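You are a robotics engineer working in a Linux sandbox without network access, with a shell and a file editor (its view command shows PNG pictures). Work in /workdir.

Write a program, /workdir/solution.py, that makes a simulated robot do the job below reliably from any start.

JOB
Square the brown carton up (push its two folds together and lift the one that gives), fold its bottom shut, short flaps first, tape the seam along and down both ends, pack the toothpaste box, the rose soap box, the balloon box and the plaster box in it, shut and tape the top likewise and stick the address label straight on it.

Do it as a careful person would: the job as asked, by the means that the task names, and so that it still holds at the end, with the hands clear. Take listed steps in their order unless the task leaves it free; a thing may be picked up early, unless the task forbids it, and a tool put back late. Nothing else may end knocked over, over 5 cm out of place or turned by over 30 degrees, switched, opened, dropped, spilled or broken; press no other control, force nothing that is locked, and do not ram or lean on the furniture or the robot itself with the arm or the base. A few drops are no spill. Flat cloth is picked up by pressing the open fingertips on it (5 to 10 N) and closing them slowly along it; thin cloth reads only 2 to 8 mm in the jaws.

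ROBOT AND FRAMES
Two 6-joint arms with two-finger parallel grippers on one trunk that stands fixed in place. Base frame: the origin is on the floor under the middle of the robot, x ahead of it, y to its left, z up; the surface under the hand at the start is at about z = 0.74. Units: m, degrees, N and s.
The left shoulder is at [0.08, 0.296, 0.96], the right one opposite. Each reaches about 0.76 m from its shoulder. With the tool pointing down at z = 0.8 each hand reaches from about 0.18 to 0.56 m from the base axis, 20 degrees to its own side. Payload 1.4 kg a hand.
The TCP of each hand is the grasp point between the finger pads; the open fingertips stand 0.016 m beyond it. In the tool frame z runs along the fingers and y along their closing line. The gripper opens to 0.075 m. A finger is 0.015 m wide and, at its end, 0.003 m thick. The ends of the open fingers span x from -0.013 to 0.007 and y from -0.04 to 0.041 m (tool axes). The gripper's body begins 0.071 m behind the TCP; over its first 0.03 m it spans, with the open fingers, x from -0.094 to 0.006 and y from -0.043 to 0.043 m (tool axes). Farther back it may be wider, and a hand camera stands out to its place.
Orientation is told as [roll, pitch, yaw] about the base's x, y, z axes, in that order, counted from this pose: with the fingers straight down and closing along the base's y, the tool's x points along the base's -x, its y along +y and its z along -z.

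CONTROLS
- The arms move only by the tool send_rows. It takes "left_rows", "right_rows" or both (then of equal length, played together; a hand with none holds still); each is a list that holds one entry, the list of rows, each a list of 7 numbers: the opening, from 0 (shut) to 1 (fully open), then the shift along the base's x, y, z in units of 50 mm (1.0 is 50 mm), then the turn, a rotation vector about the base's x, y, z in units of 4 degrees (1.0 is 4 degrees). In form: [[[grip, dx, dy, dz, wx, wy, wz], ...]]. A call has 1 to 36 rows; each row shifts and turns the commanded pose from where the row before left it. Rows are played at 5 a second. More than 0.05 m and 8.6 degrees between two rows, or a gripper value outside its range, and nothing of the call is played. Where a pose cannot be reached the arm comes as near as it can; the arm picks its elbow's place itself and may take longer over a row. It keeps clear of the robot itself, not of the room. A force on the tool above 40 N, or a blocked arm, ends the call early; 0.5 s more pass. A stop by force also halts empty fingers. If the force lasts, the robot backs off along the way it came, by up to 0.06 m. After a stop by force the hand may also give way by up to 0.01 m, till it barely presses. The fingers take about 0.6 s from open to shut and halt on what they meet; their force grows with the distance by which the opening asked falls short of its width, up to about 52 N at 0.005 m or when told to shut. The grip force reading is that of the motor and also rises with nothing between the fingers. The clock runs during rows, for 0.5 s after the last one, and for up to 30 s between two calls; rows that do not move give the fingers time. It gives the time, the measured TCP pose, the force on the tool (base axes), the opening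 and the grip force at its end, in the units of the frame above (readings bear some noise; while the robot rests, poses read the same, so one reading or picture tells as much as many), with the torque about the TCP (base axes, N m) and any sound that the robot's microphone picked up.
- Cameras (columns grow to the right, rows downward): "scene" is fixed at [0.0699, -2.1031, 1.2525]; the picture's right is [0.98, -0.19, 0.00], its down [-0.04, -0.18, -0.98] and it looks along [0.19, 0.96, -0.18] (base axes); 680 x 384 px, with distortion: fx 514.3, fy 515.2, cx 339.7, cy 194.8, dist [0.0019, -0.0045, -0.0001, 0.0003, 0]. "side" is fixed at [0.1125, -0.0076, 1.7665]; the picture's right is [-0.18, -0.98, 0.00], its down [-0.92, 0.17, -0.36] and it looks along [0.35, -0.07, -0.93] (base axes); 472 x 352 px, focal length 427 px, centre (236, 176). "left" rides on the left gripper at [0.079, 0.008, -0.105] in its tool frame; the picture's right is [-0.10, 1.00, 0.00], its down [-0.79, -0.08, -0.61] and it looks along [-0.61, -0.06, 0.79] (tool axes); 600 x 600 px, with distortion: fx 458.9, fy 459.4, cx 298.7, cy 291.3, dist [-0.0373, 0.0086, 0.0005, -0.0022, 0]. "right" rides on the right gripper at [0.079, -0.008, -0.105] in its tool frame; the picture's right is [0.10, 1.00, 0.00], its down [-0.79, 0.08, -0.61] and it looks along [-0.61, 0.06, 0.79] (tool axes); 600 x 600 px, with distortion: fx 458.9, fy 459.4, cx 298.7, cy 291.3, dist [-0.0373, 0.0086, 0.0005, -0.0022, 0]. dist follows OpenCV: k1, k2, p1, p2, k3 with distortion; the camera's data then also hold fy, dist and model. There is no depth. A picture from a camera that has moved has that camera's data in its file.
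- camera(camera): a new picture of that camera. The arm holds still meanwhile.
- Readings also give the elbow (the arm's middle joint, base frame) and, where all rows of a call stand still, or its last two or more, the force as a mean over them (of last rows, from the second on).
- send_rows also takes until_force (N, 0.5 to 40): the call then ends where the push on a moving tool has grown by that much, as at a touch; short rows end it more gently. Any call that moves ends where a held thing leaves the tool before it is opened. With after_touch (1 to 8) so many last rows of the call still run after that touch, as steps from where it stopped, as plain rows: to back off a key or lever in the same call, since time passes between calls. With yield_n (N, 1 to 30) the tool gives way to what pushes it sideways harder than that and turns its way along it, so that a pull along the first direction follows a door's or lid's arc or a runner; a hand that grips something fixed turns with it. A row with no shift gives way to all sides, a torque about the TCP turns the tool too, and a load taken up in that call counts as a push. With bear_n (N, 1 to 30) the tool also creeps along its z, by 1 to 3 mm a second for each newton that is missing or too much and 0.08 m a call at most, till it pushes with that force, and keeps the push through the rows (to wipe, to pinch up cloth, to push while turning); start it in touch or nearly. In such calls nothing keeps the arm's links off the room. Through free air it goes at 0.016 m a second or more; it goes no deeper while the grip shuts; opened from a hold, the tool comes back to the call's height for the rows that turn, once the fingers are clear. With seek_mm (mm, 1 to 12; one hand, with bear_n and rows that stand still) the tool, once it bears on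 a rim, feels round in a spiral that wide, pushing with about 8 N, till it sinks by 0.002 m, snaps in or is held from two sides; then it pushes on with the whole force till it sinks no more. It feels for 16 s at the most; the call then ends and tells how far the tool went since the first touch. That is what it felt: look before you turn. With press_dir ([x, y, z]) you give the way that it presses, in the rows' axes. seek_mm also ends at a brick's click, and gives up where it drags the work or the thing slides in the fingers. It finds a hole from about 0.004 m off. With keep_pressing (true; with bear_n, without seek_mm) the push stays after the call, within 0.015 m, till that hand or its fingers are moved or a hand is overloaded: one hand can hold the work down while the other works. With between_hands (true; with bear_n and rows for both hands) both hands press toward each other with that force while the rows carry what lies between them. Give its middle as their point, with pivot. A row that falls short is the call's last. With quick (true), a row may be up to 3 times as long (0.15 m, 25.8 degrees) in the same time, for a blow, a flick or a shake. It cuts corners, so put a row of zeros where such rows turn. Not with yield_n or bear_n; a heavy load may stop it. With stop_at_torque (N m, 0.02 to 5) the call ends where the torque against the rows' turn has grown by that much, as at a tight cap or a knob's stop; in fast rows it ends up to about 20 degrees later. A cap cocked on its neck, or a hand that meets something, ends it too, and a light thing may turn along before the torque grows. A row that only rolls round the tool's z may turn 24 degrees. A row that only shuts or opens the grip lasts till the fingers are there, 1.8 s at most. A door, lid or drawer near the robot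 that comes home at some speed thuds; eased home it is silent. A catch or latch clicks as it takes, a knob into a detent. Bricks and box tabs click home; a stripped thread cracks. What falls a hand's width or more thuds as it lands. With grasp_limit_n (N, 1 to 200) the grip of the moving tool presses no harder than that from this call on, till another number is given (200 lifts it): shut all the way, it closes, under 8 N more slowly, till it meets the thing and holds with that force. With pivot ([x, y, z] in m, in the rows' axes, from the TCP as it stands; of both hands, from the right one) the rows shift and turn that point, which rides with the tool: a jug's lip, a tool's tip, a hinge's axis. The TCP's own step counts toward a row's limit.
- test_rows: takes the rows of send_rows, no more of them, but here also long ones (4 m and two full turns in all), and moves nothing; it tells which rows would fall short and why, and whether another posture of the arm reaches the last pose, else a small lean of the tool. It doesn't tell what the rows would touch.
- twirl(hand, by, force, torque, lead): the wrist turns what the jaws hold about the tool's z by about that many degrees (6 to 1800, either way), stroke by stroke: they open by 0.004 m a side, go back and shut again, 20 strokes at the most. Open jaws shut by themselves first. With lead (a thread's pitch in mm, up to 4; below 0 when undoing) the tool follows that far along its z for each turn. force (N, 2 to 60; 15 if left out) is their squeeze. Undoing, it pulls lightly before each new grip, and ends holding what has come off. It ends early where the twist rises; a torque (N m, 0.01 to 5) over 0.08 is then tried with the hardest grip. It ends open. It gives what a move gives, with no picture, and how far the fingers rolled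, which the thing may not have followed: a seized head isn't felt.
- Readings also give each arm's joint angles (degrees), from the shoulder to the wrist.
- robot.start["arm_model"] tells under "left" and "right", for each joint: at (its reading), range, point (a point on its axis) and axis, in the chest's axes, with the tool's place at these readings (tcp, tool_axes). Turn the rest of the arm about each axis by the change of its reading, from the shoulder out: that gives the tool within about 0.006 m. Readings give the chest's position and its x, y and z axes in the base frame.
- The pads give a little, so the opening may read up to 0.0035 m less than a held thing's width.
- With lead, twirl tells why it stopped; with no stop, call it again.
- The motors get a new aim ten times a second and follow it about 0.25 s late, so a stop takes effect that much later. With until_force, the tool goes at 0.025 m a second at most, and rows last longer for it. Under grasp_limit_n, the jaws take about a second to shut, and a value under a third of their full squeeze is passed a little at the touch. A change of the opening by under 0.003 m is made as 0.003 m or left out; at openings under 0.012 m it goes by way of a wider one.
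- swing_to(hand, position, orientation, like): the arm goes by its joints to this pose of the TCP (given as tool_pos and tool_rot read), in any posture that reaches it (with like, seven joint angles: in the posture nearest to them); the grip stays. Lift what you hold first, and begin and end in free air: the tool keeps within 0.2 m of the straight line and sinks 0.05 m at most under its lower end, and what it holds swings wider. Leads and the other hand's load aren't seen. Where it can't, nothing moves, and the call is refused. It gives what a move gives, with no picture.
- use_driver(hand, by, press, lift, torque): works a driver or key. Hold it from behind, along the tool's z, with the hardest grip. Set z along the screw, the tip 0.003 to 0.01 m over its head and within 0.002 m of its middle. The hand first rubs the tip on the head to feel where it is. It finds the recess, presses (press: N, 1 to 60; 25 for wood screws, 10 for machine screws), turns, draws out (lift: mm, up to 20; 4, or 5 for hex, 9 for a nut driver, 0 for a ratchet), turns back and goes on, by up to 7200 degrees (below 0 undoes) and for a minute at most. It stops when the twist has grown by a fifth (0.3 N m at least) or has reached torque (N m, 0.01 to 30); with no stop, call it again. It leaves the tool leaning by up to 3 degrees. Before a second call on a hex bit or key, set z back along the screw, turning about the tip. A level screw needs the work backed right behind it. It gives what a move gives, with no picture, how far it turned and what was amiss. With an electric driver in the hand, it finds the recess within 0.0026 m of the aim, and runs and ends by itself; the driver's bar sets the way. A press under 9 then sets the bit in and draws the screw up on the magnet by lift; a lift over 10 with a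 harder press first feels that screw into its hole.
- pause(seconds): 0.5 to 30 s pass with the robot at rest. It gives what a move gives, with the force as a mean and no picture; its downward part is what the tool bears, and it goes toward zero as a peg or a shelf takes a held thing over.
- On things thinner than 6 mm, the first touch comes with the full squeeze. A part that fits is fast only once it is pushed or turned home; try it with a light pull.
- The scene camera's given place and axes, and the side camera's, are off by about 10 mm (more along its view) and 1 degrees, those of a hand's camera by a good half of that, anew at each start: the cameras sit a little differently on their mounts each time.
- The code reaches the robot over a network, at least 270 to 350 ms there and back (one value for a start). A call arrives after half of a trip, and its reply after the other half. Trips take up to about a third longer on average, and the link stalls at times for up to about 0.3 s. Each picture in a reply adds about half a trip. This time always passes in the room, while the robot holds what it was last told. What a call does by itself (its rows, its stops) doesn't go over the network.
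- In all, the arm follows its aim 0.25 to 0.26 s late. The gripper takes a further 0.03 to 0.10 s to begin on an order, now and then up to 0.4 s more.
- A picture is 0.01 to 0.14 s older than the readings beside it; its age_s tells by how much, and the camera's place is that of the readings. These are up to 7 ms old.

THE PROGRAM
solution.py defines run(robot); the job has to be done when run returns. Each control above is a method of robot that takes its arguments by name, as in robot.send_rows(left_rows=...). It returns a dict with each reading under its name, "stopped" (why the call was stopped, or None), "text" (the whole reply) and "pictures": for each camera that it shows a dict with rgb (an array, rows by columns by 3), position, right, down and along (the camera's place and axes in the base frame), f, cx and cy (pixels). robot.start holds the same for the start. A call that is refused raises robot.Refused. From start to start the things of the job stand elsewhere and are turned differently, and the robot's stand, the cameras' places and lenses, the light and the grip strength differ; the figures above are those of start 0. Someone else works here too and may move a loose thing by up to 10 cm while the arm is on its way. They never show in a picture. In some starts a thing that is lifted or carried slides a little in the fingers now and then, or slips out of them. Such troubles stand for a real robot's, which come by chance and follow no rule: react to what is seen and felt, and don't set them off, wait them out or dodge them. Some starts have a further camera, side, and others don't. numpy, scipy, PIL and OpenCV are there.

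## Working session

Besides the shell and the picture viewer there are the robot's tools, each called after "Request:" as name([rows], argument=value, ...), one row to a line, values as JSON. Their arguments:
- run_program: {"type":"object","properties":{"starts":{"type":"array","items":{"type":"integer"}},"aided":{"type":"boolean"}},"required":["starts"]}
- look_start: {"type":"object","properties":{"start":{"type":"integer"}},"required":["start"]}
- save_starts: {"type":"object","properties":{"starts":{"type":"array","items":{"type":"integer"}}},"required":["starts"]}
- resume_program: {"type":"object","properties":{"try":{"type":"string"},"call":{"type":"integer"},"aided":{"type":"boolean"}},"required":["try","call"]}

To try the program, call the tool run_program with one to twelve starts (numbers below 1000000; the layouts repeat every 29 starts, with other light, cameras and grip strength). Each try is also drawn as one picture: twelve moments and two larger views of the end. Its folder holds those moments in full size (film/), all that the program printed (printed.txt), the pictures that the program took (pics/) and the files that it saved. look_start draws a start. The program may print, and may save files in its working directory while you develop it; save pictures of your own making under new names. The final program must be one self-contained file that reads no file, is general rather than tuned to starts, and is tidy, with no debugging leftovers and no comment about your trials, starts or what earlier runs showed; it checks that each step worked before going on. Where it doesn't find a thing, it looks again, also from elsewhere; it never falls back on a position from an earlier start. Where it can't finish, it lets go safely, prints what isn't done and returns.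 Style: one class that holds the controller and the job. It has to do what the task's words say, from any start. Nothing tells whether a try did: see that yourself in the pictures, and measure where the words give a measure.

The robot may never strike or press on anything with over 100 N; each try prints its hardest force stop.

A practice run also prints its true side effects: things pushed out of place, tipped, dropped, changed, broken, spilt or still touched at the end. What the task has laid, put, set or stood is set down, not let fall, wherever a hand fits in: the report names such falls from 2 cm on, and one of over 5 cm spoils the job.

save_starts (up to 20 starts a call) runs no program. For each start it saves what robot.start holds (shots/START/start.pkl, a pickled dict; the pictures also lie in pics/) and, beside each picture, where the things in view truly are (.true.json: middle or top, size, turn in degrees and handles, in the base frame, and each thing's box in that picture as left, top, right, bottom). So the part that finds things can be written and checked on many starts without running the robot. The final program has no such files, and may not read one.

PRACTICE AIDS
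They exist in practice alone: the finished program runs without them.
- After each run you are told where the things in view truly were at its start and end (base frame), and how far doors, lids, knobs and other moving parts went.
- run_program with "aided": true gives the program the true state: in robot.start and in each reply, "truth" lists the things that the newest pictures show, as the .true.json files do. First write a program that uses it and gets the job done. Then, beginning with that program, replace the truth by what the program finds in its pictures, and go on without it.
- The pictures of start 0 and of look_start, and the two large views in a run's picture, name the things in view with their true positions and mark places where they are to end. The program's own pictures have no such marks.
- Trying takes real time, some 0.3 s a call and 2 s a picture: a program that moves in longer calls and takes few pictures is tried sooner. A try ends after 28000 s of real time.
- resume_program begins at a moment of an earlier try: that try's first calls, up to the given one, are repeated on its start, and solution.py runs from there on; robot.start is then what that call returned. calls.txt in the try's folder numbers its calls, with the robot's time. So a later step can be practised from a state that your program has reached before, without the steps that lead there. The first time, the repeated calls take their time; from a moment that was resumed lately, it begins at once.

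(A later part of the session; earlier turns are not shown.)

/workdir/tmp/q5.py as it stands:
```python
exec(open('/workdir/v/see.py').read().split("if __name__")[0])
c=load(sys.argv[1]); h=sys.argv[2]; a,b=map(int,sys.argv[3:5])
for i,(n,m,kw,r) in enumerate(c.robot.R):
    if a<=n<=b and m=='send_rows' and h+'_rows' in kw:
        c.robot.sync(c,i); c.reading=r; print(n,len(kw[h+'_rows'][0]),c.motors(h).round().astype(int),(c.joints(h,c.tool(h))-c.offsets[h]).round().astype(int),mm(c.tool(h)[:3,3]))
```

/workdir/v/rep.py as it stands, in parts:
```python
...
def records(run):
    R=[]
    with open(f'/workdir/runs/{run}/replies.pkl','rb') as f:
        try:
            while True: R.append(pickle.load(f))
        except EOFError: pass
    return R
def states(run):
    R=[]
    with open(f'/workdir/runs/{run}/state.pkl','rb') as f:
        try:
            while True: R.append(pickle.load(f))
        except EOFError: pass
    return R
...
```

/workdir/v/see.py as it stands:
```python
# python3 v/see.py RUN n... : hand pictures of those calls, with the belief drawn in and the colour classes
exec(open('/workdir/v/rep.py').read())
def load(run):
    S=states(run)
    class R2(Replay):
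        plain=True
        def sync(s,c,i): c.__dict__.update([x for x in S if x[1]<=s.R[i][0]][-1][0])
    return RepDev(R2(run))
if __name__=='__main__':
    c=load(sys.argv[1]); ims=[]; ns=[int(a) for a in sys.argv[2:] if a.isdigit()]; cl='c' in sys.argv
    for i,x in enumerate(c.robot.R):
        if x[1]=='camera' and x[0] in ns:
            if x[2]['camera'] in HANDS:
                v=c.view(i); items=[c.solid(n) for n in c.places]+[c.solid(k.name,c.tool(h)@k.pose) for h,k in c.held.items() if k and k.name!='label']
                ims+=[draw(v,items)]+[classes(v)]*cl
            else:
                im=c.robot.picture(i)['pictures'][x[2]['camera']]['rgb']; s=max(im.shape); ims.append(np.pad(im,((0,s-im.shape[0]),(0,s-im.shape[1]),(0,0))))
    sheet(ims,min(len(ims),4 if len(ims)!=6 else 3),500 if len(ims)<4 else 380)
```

```bash
cd /workdir && sed -n '/== 12/,/== 13/p' runs/090_start17/log.txt | grep -v "carton \[" | cut -c1-170 | head -32; for k in 15 36 9; do echo "--- $k"; grep -B7 -A2 "has left the seam" runs/090_start$k/log.txt | cut -c1-170; done
```

```text
== 12 tape the top #455 t1115
   #457 tape gun [ 320 -481] 40 err [-2 -4]-0.1 sd 0.3 0.3 n 151 ev 0.91
     form -1 [50 87 52 84] bbf:90 btf:52 ftf:50 lbf:90 ltf:88 rtf:88 rw:89
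   #464 tape gun [ 317 -481] 40 err [-5 -4]0.0 sd 0.5 0.3 n 24 ev 1.00
   #464 confirm tape gun 0.97 24.0 [-2  0] 0.1
   #470 tape gun [ 318 -481] 40 err [-4 -4]0.0 sd 0.5 0.3 n 26 ev 1.00
   #470 confirm tape gun 0.99 26.0 [-2  0] 0.1
   #476 tape gun [ 318 -481] 40 err [-4 -4]0.0 sd 0.4 0.3 n 21 ev 1.00
   #476 confirm tape gun 0.98 21.0 [-2  0] 0.1
   #482 tape gun [ 318 -481] 40 err [-4 -4]0.0 sd 0.4 0.3 n 19 ev 1.00
   #482 confirm tape gun 1.00 18.813268946104007 [-2 -1] 0.1
   #488 tape gun [ 318 -481] 40 err [-4 -4]0.2 sd 0.5 0.3 n 25 ev 1.00
   #488 confirm tape gun 1.00 25.0 [-2  0] 0.3
   #494 tape gun [ 318 -482] 40 err [-4 -5]-0.1 sd 0.5 0.3 n 20 ev 1.00
   #494 confirm tape gun 0.99 20.0 [-2 -1] -0.0
Trying to tape the top: the tape gun cannot be gripped.
     take:986<tape_seam:1576<guarded:1917<<lambda>:1925 #498
   #509 tape gun [ 319 -479] 40 err [-3 -2]0.1 sd 0.3 0.3 n 162 ev 0.91
     form -1 [49 87 51 84] btf:52 ftf:50 ltf:88 rtf:88 rw:89
   #516 tape gun [ 318 -482] 40 err [-4 -5]-0.2 sd 0.3 0.2 n 30 ev 1.00
   #516 confirm tape gun 0.99 30.0 [-1 -3] -0.3
   #523 gauge [-5 -3  7] [-6.1 -1.7 -0.9] sd [1.  2.1 0.9] [0.4 0.4 1.2] 168
   #526 astride l tip[ 448 -125  840] F[-4  3 23] w69 r tip[ 493 -336 1080] F[ 1  0 -5] w22 btf:90 ftf:90 ltf:90 rbf:90 rtf:90
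   #528 cross 86 [ 0. 33. 30.  0.] 19
   #529 roll [-160  -50] miss [1 0 7] [-1  0 -3] true [  -2 -153  -43] C[ 3 -4]-1.3
   #531 roll [-136  -50] miss [3 1 7] [ 1 -7 -3] rip true [  -1 -135  -44] C[ 3 -4]-1.3
   #533 roll [-136   -6] miss [ 7 12 16] [-1 -5 -2] rip, rip true [ -1 -82  14] C[ 3 -4]-1.3
   #535 roll [-112   28] miss [-6  2  4] [-1  0 -5] rip true [ -11 -103   33] C[ 3 -4]-1.3
   #537 roll [-112   28] miss [-1  3  4] [-3  0 -4] true [  -9 -102   32] C[ 3 -4]-1.3
   #539 roll [-112   12] miss [-10   1  -3] [0 1 4] rip true [ -14 -106   11] C[ 3 -4]-1.3
   #541 roll [-70  12] miss [ 1  1 -4] [ 0 -2  4] rip true [  1 -63  11] C[ 3 -4]-1.3
   #543 roll [-70  12] miss [-3 -2 -7] [1 0 6] true [ -2 -64  11] C[ 3 -4]-1.3
--- 15
   #505 roll [90 12] miss [ -2   6 -10] [-1 -3  4] rip, rip, rip true [-5 86 10] C[-18   1]-0.1
   #508 roll [150 -12] miss [ 18   5 -22] [-2 -4 -3] true [ 18 149 -27] C[-18   2]-0.1
   #511 carton [ 457 -106] 3 err [-15   2]-0.5 sd 0.6 0.2 n 239 ev 1.00
   #511 gauge [11  0  5] [-1.   2.9  0. ] sd [1.5 2.3 0.4] [0.4 0.3 1.1] 129
   #514 roll [148 -17] miss [-6 -5 -8] [ 2  4 -4] true [  2 146 -18] C[-15   2]-0.5
   #516 roll [142 -17] miss [-4 -1 -3] [ 1  2 -6] true [  3 146 -12] C[-15   2]-0.5
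   #518 roll [136 -17] miss [-25 -25  20] [ 1  4 -4] rip true [-19 116  10] C[-15   2]-0.5
Trying to tape the top: the roller has left the seam.
     roll:1503<lay_strip:1540<tape_seam:1577<guarded:1917<<lambda>:1925 #519
   #535 tape gun [ 366 -543] 36 err [-17  -2]0.0 sd 0.3 0.3 n 133 ev 0.94
--- 36
   #480 roll [-70  12] miss [ 4  5 -8] [-1 -2  4] rip true [  5 -56  11] C[-14   7]0.1
   #482 roll [-70  12] miss [  1   3 -12] [ 1  1 10] true [  2 -56  11] C[-14   7]0.1
   #486 roll [-35  12] miss [ 6 15 -7] [-2 -1 10] rip, rip true [  4 -11  11] C[-14   7]0.1
   #488 roll [ 0 12] miss [ 5 10 -4] [ 0 -2  7] rip true [ 0 16 11] C[-14   7]0.1
   #490 roll [45 12] miss [-6 -1 -3] [-1 -3  6] rip, rip true [-11  47  11] C[-14   7]0.1
   #492 roll [90 12] miss [-4 -2 -4] [-1 -4  6] rip true [-11  89  11] C[-14   7]0.1
   #495 roll [150 -12] miss [ 49   0 -17] [-2 -2 -4] true [ 46 150 -34] C[-14   7]0.1
Trying to tape the top: the roller has left the seam.
     roll:1503<lay_strip:1532<tape_seam:1577<guarded:1917<<lambda>:1925 #496
   #513 tape gun [ 367 -548] 39 err [-7  1]0.7 sd 0.3 0.2 n 137 ev 0.96
--- 9
   #548 roll [142 -17] miss [-1  0  1] [-2 -4 -3] true [ -4 143  -5] C[-3  3]-2.3
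   #550 roll [136 -17] miss [-20 -21  16] [ 2  2 -4] true [-25 120  12] C[-3  3]-2.3
   #552 roll [160 -17] miss [36  3  2] [-1 -3 -4] true [ 30 159  -6] C[-3  3]-2.3
   #554 roll [148 -23] miss [-9  1  2] [-1 -4 -2] true [-12 149  -9] C[-3  3]-2.3
   #556 roll [142 -23] miss [-3 -2 -2] [-1 -2 -4] true [ -6 143 -13] C[-3  3]-2.3
   #558 roll [136 -23] miss [-7 -4  6] [-1  6 -4] true [-20 125   8] C[-3  3]-2.3
   #560 roll [136 -36] miss [-18 -27  34] [ 1  5 -3] true [-24 114  11] C[-3  3]-2.3
Trying to tape the top: the roller has left the seam.
     roll:1503<lay_strip:1543<tape_seam:1577<guarded:1917<<lambda>:1925 #561
   #577 tape gun [ 357 -544] 38 err [-3  1]0.1 sd 0.3 0.2 n 128 ev 0.88
```

```bash
cd /workdir && cat src/p3.py
```

```text
    # ---------------------------------------------------------------- the things

    @property
    def carton(self):
        return self.forms['carton']

    def carton_frame(self, T=None, form=None):
        """The frame in the middle of the carton's walls."""
        T, form = self.places['carton'] if T is None else T, form or self.carton
        if form.lying:
            return T @ pose((0.0035 + 0.085 * cos(form.shear)) * Z) @ turn(Y, -90)
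        return T @ pose((0.0525 if form.lower.any() else 0.136) * Z)

    def parts(self, name, T=None, form=None, whole=False):
        """The (colour, blocks) of a thing that stands on the table at T; parts of no useful colour only for the whole."""
        T, form = self.places[name] if T is None else T, self.forms[name] if form is None else form
        if name == 'carton':
            parts = [('brown', carton_blocks(self.carton_frame(T, form), form.shear, form.upper, form.lower))]
        elif name == 'label':
            parts = [('white', [block(T, LABEL, FEEDER_TOP * Z)]), ('black', [block(T, (0.118, 0.12, 0.074), (0.0265, 0, 0.037))])]
        elif name == 'tape gun':
            T = T @ turn(X, form, 0.029 * Z) @ turn(Y, form / 40, ROLL)
            parts = [('orange', disc(T, 0.0533, 0.051, ROLL)), ('blue', [block(T, (0.128, 0.019, 0.03), HANDLE)]),
                     (None if form else 'blue', disc(T, 0.0367, 0.002, ROLL + 0.0245 * Z)),
                     (None, [block(T @ pose((0.112, -0.024, 0.029)) @ turn(Z, -38), (0.1, 0.036, 0.056))])]
        else:
            parts = [(BOXES[name][0], [block(T, form, form[2] / 2 * Z)])]
        return [(colour, np.array(blocks)) for colour, blocks in parts if colour or whole]

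    def solid(self, name, T=None, form=None):
        return np.concatenate([blocks for _, blocks in self.parts(name, T, form, True)])

    def obstacles(self, *skipped):
        return np.concatenate([self.furniture] + [self.solid(name) for name in self.places if name not in skipped])

    # ---------------------------------------------------------------- seeing

    def snap(self, h):
        """A new picture from a hand's camera."""
        view = develop(self.robot.camera(camera=h)['pictures'][h], self.casts[h])
        read = pose(self.reading[h + '_tool_pos'],
                    Rotation.from_euler('xyz', self.reading[h + '_tool_rot'], degrees=True).as_matrix() * (-1, 1, -1))
        if h not in self.lens:
            self.lens[h] = SimpleNamespace(mount=inverse(read) @ view.camera, f=view.f, centre=view.centre, dist=view.dist)
        view.hand, view.tool = h, self.tool(h)
        view.angles = self.joints(h, view.tool) - self.offsets[h]
        view.camera = view.tool @ self.lens[h].mount @ self.mounts[h]
        balls = np.vstack([self.body(k, self.joints(k, self.tool(k)))[:-5 if k == h else None] for k in HANDS])
        arms = covered(view, np.array([block(pose(ball[:3], view.tool[:3, :3]), 3 * [2 * ball[3] + 0.008]) for ball in balls]))
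        view.masks.update(robot=view.masks['dark'] & arms, black=view.masks['dark'] & ~arms)
        return view

    def search(self, views, name, form, places):
        """That of the places (x, y, yaw) at which the views show a thing best."""
        x, y, c, s, scores = places[:, :1], places[:, 1:2], cos(places[:, 2:]), sin(places[:, 2:]), []
        for colour, blocks in self.parts(name, pose(TABLE * Z), form):
            a, b, z = self.random.permutation(spots(blocks, 0.04, 0.8))[:60 if name == 'carton' else 24].T
            chunks = np.array_split(np.stack([x + c * a - s * b, y + s * a + c * b, z + 0 * x], -1), len(places) // 9000 + 1)
            scores.append(sum(np.concatenate([evidence(view, colour, chunk).mean(1) for chunk in chunks]) for view in views))
        return places[np.argmax(np.min(scores, 0) + 0.3 * np.sum(scores, 0))]

    def guess(self, views, name, near=None, form=None):
        """The rough place of a thing: anywhere on the table, or near a place."""
        if near is None:
            table, yaws = self.table, {'carton': range(-60, 61, 15), 'label': range(-45, 46, 15), 'tape gun': range(0, 360, 20)}
            places = grid(np.arange(table.near, table.far, 0.02), np.arange(table.right, table.left, 0.02),
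                          yaws.get(name, range(-90, 90, 30)))
        else:
            shifts = np.arange(-0.12, 0.121, 0.015)
            places = (*near[:2, 3], bearing(near[:, 0])) + grid(shifts, shifts, range(-30, 31, 10))
        shifts = np.arange(-0.016, 0.017, 0.004)
        places = self.search(views, name, form, places) + grid(shifts, shifts, range(-18, 19, 3))
        return on_table(*self.search(views, name, form, places))

    def calibrate(self, views, names, radii):
        """Fits the offsets of the joints, the mounts of arms and cameras and the places of things to the views."""
        def unpack(x):
            arms, things = list(zip(HANDS, x[:34].reshape(2, 17))), zip(names, x[34:].reshape(-1, 3))
            return ({h: a[:6] for h, a in arms}, {h: pose(a[6:9], spun(a[9:12])) for h, a in arms},
                    {h: pose(a[12:15]) @ turn(X, a[15], SHOULDERS[h]) @ turn(Y, a[16], SHOULDERS[h]) for h, a in arms},
                    {name: self.places[name] @ pose((*t[:2], 0)) @ turn(Z, t[2]) for name, t in things})

        def model(x):
            offsets, mounts, bases, places = unpack(x)
            return ([bases[v.hand] @ self.nominal(v.hand, v.angles + offsets[v.hand])[0] @ self.lens[v.hand].mount @ mounts[v.hand]
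                     for v in views], [(colour, places[name] @ blocks) for name in names for colour, blocks in shapes[name]])
        shapes = {name: self.parts(name, np.eye(4)) for name in names}
        x, doubt, agreeing = fit(views, model, 2 * ARM_ERRORS + len(names) * [0.05, 0.05, 15], radii, self.errors)
        for view, camera in zip(views, model(x)[0]):
            view.camera = camera
        self.errors, (self.offsets, self.mounts, self.bases, places) = x[:34], unpack(x)
        self.places.update(places)
        return doubt, agreeing

    def likeness(self, views, name, T=None, form=None):
        """How well a thing explains the views: the share of the spots in and around its outline that are as they should be."""
        shape, colours = self.solid(name, T, form), [colour for colour, _ in self.parts(name, T, form)]
        others, right, wrong = swollen(self.obstacles(name)[2:], 0.01), 0, 0
        table = self.table
        top = np.array([block(on_table(table.near + 0.35, (table.left + table.right) / 2, 0), (0.7, table.left - table.right, 0.001))])
        for view in views:
            meets = lambda blocks, rays=RAYS: hidden(rays, inverse(view.camera) @ blocks)
            rays = RAYS[meets(swollen(shape, 0.04))]
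            if len(rays):
                shows = lambda colour: sample(view.masks[colour], project(view, rays)[None])[0] > 0.5
                own, inside = np.any([shows(colour) for colour in colours], 0), meets(shape, rays)
                outside = meets(top, rays) & ~meets(np.concatenate([swollen(shape, 0.002), others]), rays)
                right += (own & inside).sum()
                wrong += (shows('green') & inside).sum() + (own & ~shows('white') & outside).sum()
        return (right + 3) / (right + wrong + 3)

    def refine(self, views, name, T, form):
        """Fits a thing near T to the views. Returns the worth of the fit (zero unless it is sure), its place and its form."""
        def unpack(x):
            shaped = changed(form, shear=form.shear + x[3], upper=form.upper + x[4:]) if len(x) > 3 else form
            return T @ pose((*x[:2], 0)) @ turn(Z, x[2]), shaped
        cameras, spread = np.array([view.camera for view in views]), [0.02, 0.02, 10]
        if name == 'carton' and form.shear < 80:
            spread += [8] + 4 * [0.1 if form.upper.min() > 80 else 8]
        x, doubt, agreeing = fit(views, lambda x: (cameras, self.parts(name, *unpack(x))), spread, (24, 16, 10, 6, 4, 3))
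        share = self.likeness(views, name, *unpack(x))
        self.note(name, unpack(x)[0], doubt, agreeing, share)
        sure = agreeing >= 15 and doubt[:2].max() < 0.002 and doubt[2] < 2.5 and share > (0.94 if name == 'carton' else 0.7)
        return agreeing * share ** 2 * sure, *unpack(x)

    def note(self, *a):
        pass

    def in_sight(self, h, q, points, others):
        """The share of the points that a hand's camera shows at joint angles q, past the balls of the arms."""
        lens = self.lens[h]
        camera = self.chain(h, q)[0] @ lens.mount
        balls = moved(inverse(camera), np.vstack([self.bulk(h, q, 1 if not self.held[h] else None), others]))
        balls = balls[balls[:, 2] > 0.03]
        rays = apply(inverse(camera), points)
        along = np.clip(rays @ balls[:, :3].T / length(rays)[:, None] ** 2, 0, 1)
        free = (length(along[..., None] * rays[:, None] - balls[:, :3]) > 1.1 * balls[:, 3]).all(1)
        return (free & (np.abs(project(lens, rays) - lens.centre) < 0.95 * lens.centre).all(1)).mean()

    def look(self, h, points, earlier=(), slope=(35, 85), toward=(0, 360)):
        """Takes a hand to where it sees the points, from another side than the earlier views, and takes a picture."""
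        middle, size = points.mean(0), length(points - points.mean(0)).max()
        points, now, others = self.random.permutation(points)[:40], self.joints(h, self.aim[h]), self.bulk(self.other(h))
        room, ranked = self.roominess(h, self.obstacles(), 1), []
        for _ in range(4000):
            around, down, roll, nod, far = self.random.uniform(*zip(toward, slope, (0, 360), (0, 22), (0.17 + size, 0.3 + 1.4 * size)))
            sight = cos(down) * level(around) - sin(down) * Z
            T = aimed(middle - far * sight, sight, x=level(roll)) @ turn(X, -nod) @ inverse(self.lens[h].mount)
            if self.margin(h, T) > 6 and room(q := self.joints(h, T)).min() > 0.03:
                alike = max([0] + [sight @ unit(middle - view.camera[:3, 3]) - 0.6 for view in earlier])
                ranked.append((self.in_sight(h, q, points, others) - alike - 0.5 * far - 0.001 * length(q - now), T))
                if len(ranked) == 60:
                    break
        if ranked:
            self.travel(h, max(ranked, key=lambda entry: entry[0])[1], None if self.held[h] else 1)
        return self.snap(h)

    def find(self, name, *hands, least=1):
        """Looks for a thing, first where it was, then from other sides and all over the table."""
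        views, last, lost = [], self.places.get(name), name in self.fallen
        least = max(least, 2 * lost)
        for attempt in range(8):
            h, unsure = hands[attempt % len(hands)], lost or attempt >= least
            if last is not None and attempt < least + 2:
                points = spots(swollen(self.solid(name), 0.07 * lost), 0.04, 1 + 0.5 * (attempt >= least))
                h = max(hands, key=lambda k: HANDS[k] * last[1, 3]) if abs(last[1, 3]) > 0.25 else h
            else:
                x, y = self.random.uniform((0.35, 0.1), (0.55, 0.45)) * (1, HANDS[h])
                points = spots([block(on_table(x, y, 0), (0.3, 0.3, 0.01))], 0.06)
            views.append(self.look(h, points, views))
            anywhere = lost or last is None or attempt >= least + 2
            if len(views) >= least and self.spot(views[-3:], name, anywhere, self.other_forms(name) * unsure):
                self.fallen.discard(name)
                return self.places[name]
        raise RuntimeError(f'the {name} is not to be seen')

    def spot(self, views, name, anywhere=False, other_forms=()):
        """Whether the views show a thing surely, near its last place or anywhere; notes where and in what form."""
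        if name in BOXES and 'tape gun' in self.places:
            views = [without(view, self.solid('tape gun')) for view in views]
            for masks in (view.masks for view in views if self.carton.shear > 80):
                masks['green'] |= masks['brown'] & ~masks['yellow'] & ~masks['dark']
        found = []
        for form in (self.forms[name], *other_forms):
            found.append((0,) if anywhere else self.refine(views, name, self.places[name], form))
            if not found[-1][0] or name in BOXES:
                T = self.guess(views, name, None if anywhere else self.places[name], form)
                turns = (0, 45, 90, 135) if name in BOXES else (0, 12, -12) if name == 'label' else (0,)
                found += [self.refine(views, name, T @ turn(Z, a), form) for a in turns]
            if name == 'carton' and found[-1][0]:
                break
        worth, *best = max(found, key=lambda entry: entry[0])
        if not worth:
            return False
        if name == 'carton' and best[1].upper.max() > 25:
            rivals = [self.refine(views, name, best[0], changed(best[1], upper=np.array(upper, float))) for upper in FOLDS]
            _, *best = max([(1.12 * worth, *best), *rivals], key=lambda entry: entry[0])
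        T, self.forms[name] = best
        self.places[name] = T @ turn(Z, 180 * (name in BOXES and T[:, 0] @ self.places.get(name, T)[:, 0] < 0))
        return True

    def other_forms(self, name):
        """What else may have become of a thing."""
        form = self.forms[name]
        if name == 'carton' and not form.lower.any() and form.upper.max() < 25:
            return [changed(form, lying=lying, shear=shear, upper=np.zeros(4))
                    for lying, shear in ((True, 0), (False, 0), (True, 87.7), (True, 25), (True, 45), (True, 65))]
        if name == 'carton':
            return [changed(form, upper=np.array(upper, float)) for upper in FOLDS]
        if name not in self.fallen:
            return []
        return [size for size in itertools.permutations(form) if size[0] > size[1] and size != form] if name in BOXES else [180 - form]

    def still_there(self, views, name, distance=0.012):
        """Whether the views agree with the place where a thing was last found."""
        share, expected, form = self.likeness(views, name), self.places[name], self.forms[name]
        agreeing, T, _ = self.refine(views, name, expected, form)
        self.note('confirm', name, share, agreeing, step(expected, T))
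        return close_to(expected, T, distance, 6) if agreeing else share > (0.9 if name == 'carton' else 0.7)

    def confirm(self, name, *hands):
        """Makes sure, from where the hands stand, that a thing has not been moved since it was found."""
        if not self.still_there([self.snap(h) for h in hands], name):
            raise RuntimeError(f'the {name} has been moved')

    def gauge(self, h, view, shape):
        """Finds how a thing with these (colour, blocks) sits in a hand. Returns whether the view shows that."""
        held, tool = self.held[h], self.tool(h)
        seated = lambda x: pose(x[:3], spun(x[3:])) @ held.pose
        model = lambda x: (view.camera[None], [(colour, tool @ seated(x) @ blocks) for colour, blocks in shape])
        fits = [fit([view], model, (0.008, 0.003, 0.006, 1.5, 5, 1.5), (*wide, 20, 10, 5, 3), (0, 0, 0, 0, swing))
                for swing, *wide in ((0, 40), (0,), (-5,), (5,))]
        x, doubt, agreeing = max(fits, key=lambda result: result[2] - abs(result[0][4]))
        self.note('gauge', x, doubt, agreeing)
        if agreeing >= 15:
            held.pose = seated(x)
        return agreeing >= 15

    def chart(self, views):
        """Finds the table's edges and what stands along its back."""
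        xs, ys = np.arange(0.12, 1.0, 0.01), np.arange(-0.9, 0.9, 0.01)
        grid = np.stack(np.broadcast_arrays(xs[:, None], ys, TABLE), -1)
        seen = lambda colour: sum(sample(v.masks[colour], project(v, apply(inverse(v.camera), grid))) for v in views)
        green, white = seen('green'), seen('white')
        top = cv2.morphologyEx(np.uint8((green > 0.9) & (green > 0.5 * white)), cv2.MORPH_OPEN, np.ones((5, 5)))
        rows, columns = np.nonzero(top.sum(1) > 15)[0], np.nonzero(top.sum(0) > 12)[0]
        if not len(rows) or not len(columns):
            raise RuntimeError('the table is not to be seen')
        standing = cv2.morphologyEx(np.uint8((white > 0.9) & (green < 0.5)), cv2.MORPH_OPEN, np.ones((3, 3)))
        feet = []
        for band in np.array_split(np.arange(columns[0], columns[-1]), 13):
            behind = [x for x, row in zip(xs, standing[:, band]) if row.any() and x > xs[rows[0]] + 0.3]
            if 'label' in self.places and np.abs(ys[band] - self.places['label'][1, 3]).min() < 0.1:
                behind = [x for x in behind if x > self.places['label'][0, 3] + 0.1]
            feet.append((min(behind + [0.95]), ys[band].mean(), 0.01 * len(band) + 0.01))
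        self.table = SimpleNamespace(near=xs[rows[0]], far=min(0.8, max(x for x, _, _ in feet)), right=ys[columns[0]], left=ys[columns[-1]])
        return [block(pose((x, y, TABLE)) @ turn(Y, 15), (0.2, width, 0.29), (0.1, 0, 0.145)) for x, y, width in feet]

    def survey(self):
        """Overlooks the table, learns the errors of arms and cameras from that, and finds all things."""
        unknown = np.array(self.furniture + [block(on_table(0.5, 0, 0), (0.8, 1.8, 0.1), 0.05 * Z),
                                             block(on_table(0.6, 0, 0) @ turn(Y, 20), (0.3, 1.0, 0.3), (0.15, 0, 0.15))])
        views, hands = [], sorted(HANDS, key=lambda h: HANDS[h] * self.aim[h][1, 3])
        for q, h in itertools.product(SURVEY, hands):
            self.travel(h, self.chain(h, np.array(q, float))[0], 1, unknown)
            views.append(self.snap(h))
        self.places['carton'] = self.guess(views, 'carton')
        self.calibrate(views, ['carton'], (60, 40, 25, 15, 8))
        self.chart(views)
        self.places.update({name: self.guess(views, name) for name in ('tape gun', 'label')})
        self.calibrate(views, list(self.places), (20, 12, 8))
        names = ['tape gun', 'label', *BOXES]
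        for name in names:
            if not self.spot(views, name, anywhere=True):
                self.places.pop(name, None)
        doubt, agreeing = self.calibrate(views, list(self.places), (6, 4, 3))
        self.note('calibration', doubt, agreeing)
        if agreeing < 300:
            raise RuntimeError('the flat carton is not to be seen')
        self.furniture += self.chart(views)
        for h in HANDS:
            self.rebase(h)
        for name in names:
            if name not in self.places:
                self.find(name, *sorted(HANDS, reverse=name in ('tape gun', 'plaster box')), least=2)
        self.views = views
```

```bash
cd /workdir && python3 tmp/rd.py 090_start17 462 471 | cut -d' ' -f1-3,17- | cut -c1-200; python3 tmp/rd.py 090_start17 514 521 | cut -c1-220; cat tmp/rd.py; python3 tmp/q5.py 090_start17 right 462 470; python3 tmp/q5.py 090_start17 right 514 520
```

```text
462 send_rows {'left_rows': 23. ] F[-1  0 -1] w75 r [ 318 -179 1024] [ 11.7 -16.9   8.2] F[0 0 0] w75 
463 send_rows {'right_rows': 23. ] F[ 0 -1  0] w75 r [ 279 -530  816] [   2.6   -1.  -137.7] F[0 1 1] w48 
465 send_rows {'right_rows': 23.1] F[0 0 1] w75 r [ 279 -532  795] [   2.5   -1.  -137.8] F[0 1 0] w48 
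466 send_rows {'right_rows':   23.1] F[-1  0 -1] w75 r [ 278 -532  757] [   2.5   -0.9 -137.8] F[-1  1  6] w48 
467 send_rows {'right_rows': 23.1] F[0 0 0] w75 r [ 278 -532  757] [   2.5   -0.9 -137.8] F[-1 -1  5] w48 
468 send_rows {'right_rows': 23.1] F[0 0 0] w75 r [ 280 -531  814] [   2.4   -0.9 -137.8] F[ 0  0 -2] w48 
469 send_rows {'right_rows': 23.1] F[0 1 0] w75 r [ 280 -531  814] [   2.4   -0.9 -137.8] F[0 1 0] w48 
471 send_rows {'right_rows': 23.1] F[-1  0  0] w75 r [ 279 -533  796] [   2.6   -0.9 -137.9] F[0 0 1] w48 
514 send_rows {'left_rows': 13} l [ 315  424 1060] [  3.5 -43.3  22.9] F[-1 -1 -1] w75 r [ 325 -287  991] [ 10.7 -22.5  40.1] F[ 0 -1  1] w75 
515 send_rows {'right_rows': 24} l [ 316  424 1060] [  3.5 -43.4  22.9] F[0 0 0] w75 r [ 288 -524  822] [   0.8   -2.2 -136.3] F[-1  1  0] w48 
517 send_rows {'right_rows': 1} l [ 316  424 1060] [  3.5 -43.4  22.9] F[0 0 0] w75 r [ 288 -524  804] [   0.8   -2.2 -136.2] F[0 0 0] w48 
518 send_rows {'right_rows': 10, 'until_force': 10} l [ 316  424 1060] [  3.5 -43.4  22.9] F[-1 -1  0] w75 r [ 287 -524  763] [   0.8   -2.2 -136.3] F[0 1 1] w48 
519 send_rows {'right_rows': 2, 'grasp_limit_n': 200} l [ 316  424 1060] [  3.5 -43.4  22.9] F[-1 -1 -1] w75 r [ 287 -524  763] [   1.1   -2.3 -136.5] F[ 2 -1  1] w22 
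520 send_rows {'right_rows': 4} l [ 316  424 1060] [  3.5 -43.4  22.9] F[ 0  0 -2] w75 r [ 289 -525  822] [   0.8   -1.8 -136.2] F[ 0  0 -5] w22 
521 send_rows {'right_rows': 30} l [ 316  424 1061] [  3.5 -43.4  22.9] F[0 0 1] w75 r [ 478 -335 1091] [-179.6  -87.8 -177.6] F[ 1  0 -3] w22 
import pickle,sys,numpy as np
np.set_printoptions(suppress=True,linewidth=200,precision=1)
def recs(run):
    with open(f'/workdir/runs/{run}/replies.pkl','rb') as f:
        try:
            while True: yield pickle.load(f)
        except EOFError: pass
if __name__=='__main__':
    a,b=map(int,sys.argv[2:4])
    for n,name,kw,r in recs(sys.argv[1]):
        if a<=n<=b and 'left_force' in r:
            print(n,name,{k:(len(v[0]) if k.endswith('rows') else v) for k,v in kw.items()},*[f"{h[0]} {np.round(np.array(r[h+'_tool_pos'])*1000).astype(int)} {np.array(r[h+'_tool_rot'])} F{np.round(r[h+'_force']).astype(int)} w{r[h+'_gripper_width']*1000:.0f}" for h in ('left','right')],(r['stopped'] or '')[:30])
463 20 [-54  19 122  36  91  84] [-54  20 122  37  91  84] [ 283 -532  817]
465 1 [-54  23 123  32  91  84] [-54  23 123  32  91  83] [ 283 -534  796]
466 10 [-54  29 125  24  91  84] [-54  29 125  24  91  83] [ 284 -533  757]
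467 2 [-54  29 125  24  91  84] [-54  29 125  24  91  83] [ 284 -533  757]
468 2 [-54  20 121  36  91  84] [-54  20 122  36  91  84] [ 284 -532  814]
469 2 [-54  20 121  36  91  84] [-54  20 122  36  91  84] [ 284 -532  814]
515 24 [-51  20 119  40  92  85] [-51  20 119  40  92  85] [ 292 -526  822]
517 1 [-51  22 120  36  92  85] [-51  23 121  36  92  85] [ 292 -525  804]
518 10 [-51  29 123  28  92  85] [-51  29 123  28  92  85] [ 291 -524  764]
519 2 [-51  28 123  27  92  85] [-51  29 124  27  92  85] [ 291 -525  763]
520 4 [-52  20 118  40  92  85] [-52  21 119  40  92  85] [ 292 -526  821]
```

```bash
cd /workdir && cat src/p8.py; sed -n 1,75p src/p0.py
```

```text
    # ---------------------------------------------------------------- the label

    def label_spot(self):
        return self.carton_frame() @ pose((-0.038, 0, TOP))

    def laying(self, droop, z=0.0):
        """The frame of the fingers' nip on the label when this droops by an angle to where its free end belongs."""
        return self.label_spot() @ pose((0, 0.104 * cos(droop) - 0.057, 0.104 * sin(droop) + z)) @ turn(Z, -90)

    def dab(self, y, z, push=0, x=0.0):
        """The right hand's aim over a point of the label's place."""
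        return self.pushing('right', self.label_spot(), tip_at((x, y, z), sin(25) * Y - cos(25) * Z, x=-Y), -push * Z)

    def peel_label(self):
        """The left hand nips the end of the label that overhangs the feeder, and the right one sees that it has come off."""
        self.shift(self.finishing, 0.02, 10)
        self.find('label', 'left', 'right')
        blocks, nip = self.obstacles('label'), lambda back: self.places['label'] @ pose((-0.047 - back, 0, FEEDER_TOP))
        frames = np.array([nip(0), nip(0.04), self.laying(42), self.laying(6, 0.006)])
        H = max((turn(Y, tilt) @ turn(Z, swing) @ tip_at((0, 0, 0), X, x=side * Y)
                 for swing, tilt, side in grid((0, 15, -15, 30, -30), (30, 35, 25, 40), (1, -1))),
                key=lambda H: min(0.006, self.ease('left', frames @ H, blocks, 0.3)))
        self.bring(left=(raised(nip(0.05) @ H, 0.04), 0.35))
        self.confirm('label', 'left')
        self.move([nip(0.04) @ H, nip(0.015) @ H], speed=0.01)
        self.move(pose(0.7 * step(self.tool('left'), nip(0.015) @ H)[0]) @ nip(0) @ H, speed=0.006)
        self.set_jaws('left', 0, grasp_limit_n=15)
        self.move(raised(nip(0) @ H, 0.06), speed=0.008)
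        self.move(raised(nip(0) @ H, 0.14), speed=0.015)
        self.held['left'] = label = SimpleNamespace(name='label', pose=inverse(H) @ turn(Y, 42) @ pose(0.047 * X), grip=H, width=-1, weight=0,
                                                    balls=balls_at(spots([block(np.eye(4), LABEL)], 0.03), 0.015), origin=None)
        self.bring(left=(self.laying(42, 0.05) @ H, 0))
        points, views = spots([block(self.tool('left') @ label.pose, LABEL)], 0.015, 0.7), []
        for _ in range(3):
            views.append(self.look('right', points, views))
            if evidence(views[-1], 'white', points[None]).mean() > 0.3:
                return
        self.held['left'] = None
        raise RuntimeError('the label is not in the fingers')

    def lay_label(self):
        """The left hand lays the label beside the seam, and lets go when the right one holds its free end down."""
        if not self.held['left']:
            return
        H, along = self.held['left'].grip, self.label_spot()[:3, 1]
        self.travel('left', self.laying(42, 0.05) @ H)
        self.travel('right', self.dab(-0.14, 0.1), 0)
        self.move([self.laying(droop) @ H for droop in (42, 30, 20, 10, 6)], speed=0.008)
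        self.move(right=self.dab(-0.045, 0.03))
        self.move(right=[self.dab(-0.045, 0), self.dab(-0.045, 0, 5)], speed=0.008)
        self.set_jaws('left', 0.16)
        self.held['left'] = None
        self.move(pose(0.04 * along) @ self.laying(6, 0.005) @ H, speed=0.006)
        self.move(pose(0.07 * along) @ self.laying(6, 0.06) @ H)
        self.move(right=[self.dab(-0.045, 0), self.dab(-0.045, 0.03)], speed=0.01)

    def press_label(self):
        """The right hand dabs the label down and sees how it lies."""
        self.retire('left')
        self.travel('right', self.dab(0, 0.03), 0)
        self.move(right=[self.dab(y, z, push, x) for x, y in ((0, 0), (0.02, 0.042), (-0.02, 0.042))
                         for z, push in ((0.015, 0), (0, 0), (0, 6), (0, 0), (0.015, 0))] + [self.dab(0.042, 0.08)], speed=0.01)
        label = lambda x: np.array([block(self.label_spot() @ pose((*x[:2], 0)) @ turn(Z, 90 + x[2]), LABEL)])
        view = self.look('right', spots(label((0, 0, 0)), 0.03), slope=(60, 90))
        x, _, agreeing = fit([view], lambda x: (view.camera[None], [('white', label(x))]), (0.02, 0.02, 10), (40, 20, 10, 5, 3))
        self.note('stuck', x, agreeing)
        if agreeing < 20 or abs(x[2]) > 10:
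            raise RuntimeError('the label does not lie straight on the carton')

    # ---------------------------------------------------------------- the job

    def back_off(self, h):
        """Takes a hand a little away from whatever it touches, as far as the other arm leaves room."""
        now, others = self.tool(h), self.bulk(self.other(h))
        room = lambda T: gap(self.bulk(h, self.reachable(h, T)), others)
        ways = [raised(now @ pose(-back * Z), up) for back, up in ((0.02, 0.05), (0, 0.035), (0.03, 0), (0, 0))]
        self.go(h, [now, next(T for T in ways if room(T) >= min(0.035, room(now) - 0.001))], speed=0.015)
        self.rebase(h)

    def recover(self):
        """Backs both hands off, sets down what they still hold and looks for what has fallen."""
        self.wait(1)
        for h, held in self.held.items():
            if held and not self.holds(h):
                T = self.tool(h) @ held.pose
                self.places[held.name], self.held[h] = on_table(*T[:2, 3], bearing(T[:, 0])), None
                self.fallen.add(held.name)
        for h in HANDS:
            if not self.held[h] and self.width(h) > 0.001:
                self.set_jaws(h, min(1.0, self.width(h) / JAW + 0.2))
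            self.succeeds(f'back the {h} hand off', lambda: self.back_off(h))
        self.retire(*(h for h in HANDS if not self.held[h]))
        for h, held in self.held.items():
            if held and held.origin is not None:
                self.put(h, held.origin)
                self.retire(h)
        for name in list(self.fallen):
            self.succeeds(f'find the {name}', lambda: self.find(name, *HANDS))

    def succeeds(self, what, action):
        try:
            action()
        except (RuntimeError, self.robot.Refused) as trouble:
            print(f'Trying to {what}: {trouble}.')
            return False
        return True

    def attempt(self, what, action):
        """Whether an action succeeds in a few tries."""
        for _ in range(4):
            if self.succeeds(what, action):
                return True
            for _ in range(3):
                if self.succeeds('get the hands clear', self.recover):
                    break
        return False

    def steps(self):
        return [('find the things', self.survey), ('make room', self.make_room),
                ('square the carton up', self.square_up), ('stand it on end', self.stand_up),
                ('fold the bottom shut', self.fold_flaps), ('tape the bottom', self.tape_seam),
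                ('turn the carton over', self.turn_over),
                *((f'pack the {name}', lambda name=name: self.pack(name)) for name in BOXES),
                ('fold the top shut', self.fold_flaps), ('tape the top', self.tape_seam),
                ('peel the label off', self.peel_label), ('lay it on the carton', self.lay_label), ('press it down', self.press_label),
                ('put the tape gun back', lambda: self.carry_gun(self.gun_home)), ('take the hands away', lambda: self.retire(*HANDS))]

    def work(self):
        steps = self.steps()
        while steps and self.attempt(*steps[0]):
            steps.pop(0)
        print('Not done: ' + ', '.join(what for what, _ in steps) + '.' if steps else 'The job is done.')
"""Erects, packs, tapes and labels a carton with two arms.

Poses are 4 x 4 matrices in the base frame; lengths are in metres and angles in degrees. Things are modelled as sets of
blocks, which serve both to find them in the hands' pictures and to keep the arms clear of them.
"""
import itertools
from types import SimpleNamespace

import cv2
import numpy as np
from scipy.optimize import least_squares
from scipy.spatial.transform import Rotation

X, Y, Z = np.eye(3)
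TABLE = 0.74

HANDS = {'left': 1, 'right': -1}
SHOULDERS = {h: np.array([0.06, 0.3 * side, 0.96]) for h, side in HANDS.items()}
DOWN = np.diag([-1.0, 1, -1, 1])
TIP = 0.016
JAW = 0.075
JOINT_RANGE = np.array([[-148, 173], [-88, 118], [2, 175], [-88, 88], [2, 178], [-118, 118]], float)
MOTOR_STIFFNESS = np.array([300, 400, 400, 14, 12, 11.0])
LINK_SAG = np.array([0.05, 0.05, 0.13, 0.4, 0.4, 0.4])
# What is to be expected of an arm's errors: six joint offsets, shift and turn of its camera, shift and tilt of its mount.
ARM_ERRORS = [0.6, 0.6, 0.6, 2.5, 2.5, 2.5, 0.004, 0.004, 0.009, 0.45, 0.45, 0.45, 0.006, 0.003, 0.003, 0.3, 0.6]
FINGER_BALLS = np.array([[0, 0.002, 0.011, 0.005], [-0.008, 0.004, -0.006, 0.011], [-0.02, 0.009, -0.029, 0.019],
                         [-0.055, 0.012, -0.048, 0.017], [-0.08, 0.012, -0.058, 0.014]])
PALM_BALLS = np.array([[x, y, -0.074, 0.019] for x in (-0.077, -0.044, -0.011) for y in (-0.03, 0, 0.03)]
                      + [[-0.044, 0, z, 0.034] for z in (-0.11, -0.145, -0.18)])
CAMERA_BALLS = np.array([[x, 0, -0.125, 0.012] for x in (0.005, 0.022, 0.039, 0.056)] + [[0.087, 0, -0.118, 0.022]])
FOREARM_BALLS = np.array([[0, y, 0.004, 0.04] for y in (-0.034, 0.034)] + [[0.053, y, 0.054, 0.042] for y in (-0.025, 0.025)]
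                         + [*np.linspace((0.096, 0, 0.032, 0.029), (0.215, 0, 0.009, 0.044), 5), (0.242, 0, 0, 0.048)])
NOWHERE = np.zeros((1, 4))
# Joint angles from which either hand overlooks its half of the table, varied enough to reveal the arm's errors.
SURVEY = [[20, 0, 140, -25, 60, -95], [45, -5, 140, 20, 130, -75], [40, -10, 105, 65, 80, 10], [15, 50, 50, 65, 45, -45],
          [30, 30, 80, 75, 135, -100], [-30, 0, 120, 75, 55, -70], [-30, 0, 120, 45, 55, 65]]
REST = np.array([-25, -25, 115, 45, 90, 0.0])

# Colour and size of each box, in the order of packing.
BOXES = {'toothpaste box': ('teal', (0.135, 0.038, 0.032)), 'rose soap box': ('pink', (0.082, 0.054, 0.03)),
         'balloon box': ('yellow', (0.072, 0.048, 0.036)), 'plaster box': ('blue', (0.078, 0.05, 0.026))}
# Where each box goes, from the middle of the carton's floor; the third one lies on the first two.
SEATS = dict(zip(BOXES, ((0.034, -0.005), (-0.024, -0.044), (0, -0.036), (-0.024, 0.054))))
SPARE_SEATS = [(0.032, -0.036), (-0.024, -0.044), (0, 0.04), (0.032, 0.036)]
# From the middle of the carton's walls to its floor, to its shut top, and to the gun's roller on a short wall.
FLOOR, TOP, WALL = -0.044, 0.053, 0.1355
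# How the upper flaps (far, left, near, right) may stand, from open to taped down.
FOLDS = [(0, 0, 0, 0), (0, 70, 0, 70), (25, 70, 0, 70), (25, 87, 53, 87), (53, 87, 53, 87), (90, 90, 90, 90)]
LABEL = (0.114, 0.076, 0.0004)
FEEDER_TOP = 0.075
HANDLE, ROLL, ROLLER = np.array([[-0.0876, -0.018, 0.029], [0.037, 0.0093, 0.029], [0.1415, -0.0505, 0.029]])

# Hue, its spread, and the least and greatest strength of each colour, in logarithmic chroma.
COLOURS = {'teal': (185, 19, 0.35, 9), 'pink': (18, 32, 0.2, 9), 'yellow': (-81, 11, 0.45, 9), 'blue': (139, 27, 0.3, 9),
           'brown': (-57, 17, 0.24, 1.5), 'orange': (-70, 16, 0.7, 9), 'green': (214, 40, 0.06, 0.33),
           'white': (0, 180, 0, 0.075)}


# -------------------------------------------------------------------- geometry

def cos(a):
    return np.cos(np.radians(a))


def sin(a):
    return np.sin(np.radians(a))


def length(v):
    return np.linalg.norm(v, axis=-1)


def unit(v):
    return np.asarray(v, float) / np.linalg.norm(v)
```

```bash
cd /workdir && cat > tmp/w1.py <<'E'
exec(open('/workdir/v/rep.py').read())
import sys,re
for run in sys.argv[1:]:
    R=records(run); S=states(run)
    stage={}
    for st,n,_ in S: stage[n]=st['stage']
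    o=[]
    for n,k,kw,r in R:
        if r.get('stopped') and 'as much' in r['stopped'] and kw.get('until_force')==12:
            h='left' if 'left_rows' in kw else 'right'
            o.append(f"#{n}{h[0]} {re.findall(r'row (\d+)',r['stopped'])[0]}/{len(kw[h+'_rows'][0])} F{np.round(r[h+'_force']).astype(int)}")
    print(run,*o)
E
python3 tmp/w1.py 090_start{15,16,17,18,36,39,9,11}; grep shorts runs/090_start*/log.txt | cut -c1-200; python3 - <<'E'
import pickle
f=open('/workdir/runs/090_start17/replies.pkl','rb')
try:
    while True:
        n,k,kw,r=pickle.load(f)
        if r.get('stopped') and kw.get('until_force')==12: print(r['text'][:600]); break
except EOFError: pass
E
```

```text
090_start15 #428r 9/9 F[-1  0  2]
090_start16
090_start17 #430r 9/9 F[1 1 3]
090_start18 #426r 9/9 F[0 1 2]
090_start36 #415r 9/9 F[0 0 3]
090_start39 #414r 9/9 F[0 1 1]
090_start9 #414r 9/9 F[-1  0  3]
090_start11
runs/090_start11/log.txt:   #151 shorts l tip[493 -27 895] F[ 0 -1  3] w0 r tip[ 489 -188  894] F[-1  1  3] w0 bbf:-1 fbf:-0 lbf:127 ltf:0 rbf:132 rtf:-0
runs/090_start15/log.txt:   #146 shorts l tip[492 -30 894] F[0 0 3] w0 r tip[ 487 -193  894] F[1 2 4] w0 bbf:-2 fbf:0 lbf:130 ltf:-0 rbf:133 rtf:0
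runs/090_start15/log.txt:   #430 shorts l tip[483 -25 808] F[-1 -3  3] w0 r tip[ 493 -167  833] F[0 1 2] w0 bbf:90 fbf:90 ftf:-1 lbf:90 ltf:131 rtf:101
runs/090_start16/log.txt:   #171 shorts l tip[488 -31 895] F[ 0 -2  3] w0 r tip[ 480 -191  893] F[1 2 2] w0 bbf:-1 fbf:-0 lbf:129 ltf:-0 rbf:130 rtf:-0
runs/090_start17/log.txt:   #171 shorts l tip[487 -29 894] F[-1 -1  3] w0 r tip[ 482 -191  893] F[-1  2  3] w0 bbf:-1 fbf:-0 lbf:130 ltf:-0 rbf:132 rtf:-0
runs/090_start17/log.txt:   #432 shorts l tip[488 -21 809] F[ 1 -1  3] w0 r tip[ 507 -166  831] F[0 1 2] w0 bbf:90 fbf:90 ftf:-1 lbf:90 ltf:133 rbf:90 rtf:102
runs/090_start18/log.txt:   #162 shorts l tip[489 -29 895] F[ 0 -2  2] w0 r tip[ 486 -187  891] F[-1  1  3] w0 bbf:-1 btf:1 fbf:0 lbf:128 ltf:-0 rbf:135
runs/090_start18/log.txt:   #428 shorts l tip[486 -28 810] F[ 0 -2  2] w0 r tip[ 500 -170  834] F[0 2 3] w0 bbf:90 fbf:90 ftf:-1 lbf:90 ltf:128 rtf:100
runs/090_start36/log.txt:   #145 shorts l tip[486 -25 895] F[-1 -2  3] w0 r tip[ 476 -183  893] F[-1  2  2] w0 bbf:-1 fbf:-1 lbf:128 ltf:-0 rbf:131 rtf:-0
runs/090_start36/log.txt:   #417 shorts l tip[482 -25 808] F[ 0 -1  3] w0 r tip[ 494 -170  833] F[0 1 2] w0 bbf:90 fbf:90 ftf:-0 lbf:90 ltf:132 rbf:90 rtf:100
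runs/090_start39/log.txt:   #144 shorts l tip[486 -28 894] F[-1 -1  3] w0 r tip[ 483 -191  893] F[1 1 3] w0 bbf:-1 fbf:-0 lbf:129 ltf:0 rbf:133 rtf:-0
runs/090_start39/log.txt:   #416 shorts l tip[484 -26 808] F[-1 -1  3] w0 r tip[ 499 -169  833] F[0 1 3] w0 bbf:90 fbf:90 ftf:-0 lbf:90 ltf:130 rbf:90 rtf:100
runs/090_start9/log.txt:   #145 shorts l tip[484 -23 896] F[ 0 -2  4] w0 r tip[ 476 -185  895] F[0 2 3] w0 bbf:-1 fbf:-1 lbf:130 ltf:0 rbf:131 rtf:-0
runs/090_start9/log.txt:   #416 shorts l tip[484 -28 810] F[ 0 -1  3] w0 r tip[ 499 -170  832] F[0 1 3] w0 bbf:90 fbf:90 ftf:-1 lbf:90 ltf:131 rbf:90 rtf:101
clock: 1047.5
left_tool_pos: [0.4833, -0.0256, 0.8559]
left_tool_rot: [24.9, -29.2, -103.7]
left_force: [-1.1, 1.0, 2.6]
left_wrist_torque: [0.0, 0.02, -0.03]
left_gripper_width: 0.0003
left_finger_force: 0.0
left_joint angles: [37.1, 37.7, 0.0, 89.4, 17.6, 76.2, -55.6]
left_elbow: [0.2051, 0.1911, 1.169]
right_tool_pos: [0.504, -0.1648, 0.848]
right_tool_rot: [-31.1, -25.9, 108.2]
right_force: [1.4, 0.7, 2.6]
right_wrist_torque: [0.04, -0.05, 0.0]
right_gripper_width: 0.0
right_finger_force: 41.6
right_joint angles: [13.2, 25.0, 0.0, 112.9, 10.1, 65.3, -80.5]
right_elbow: [0.1883, -0.2699, 1.
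```

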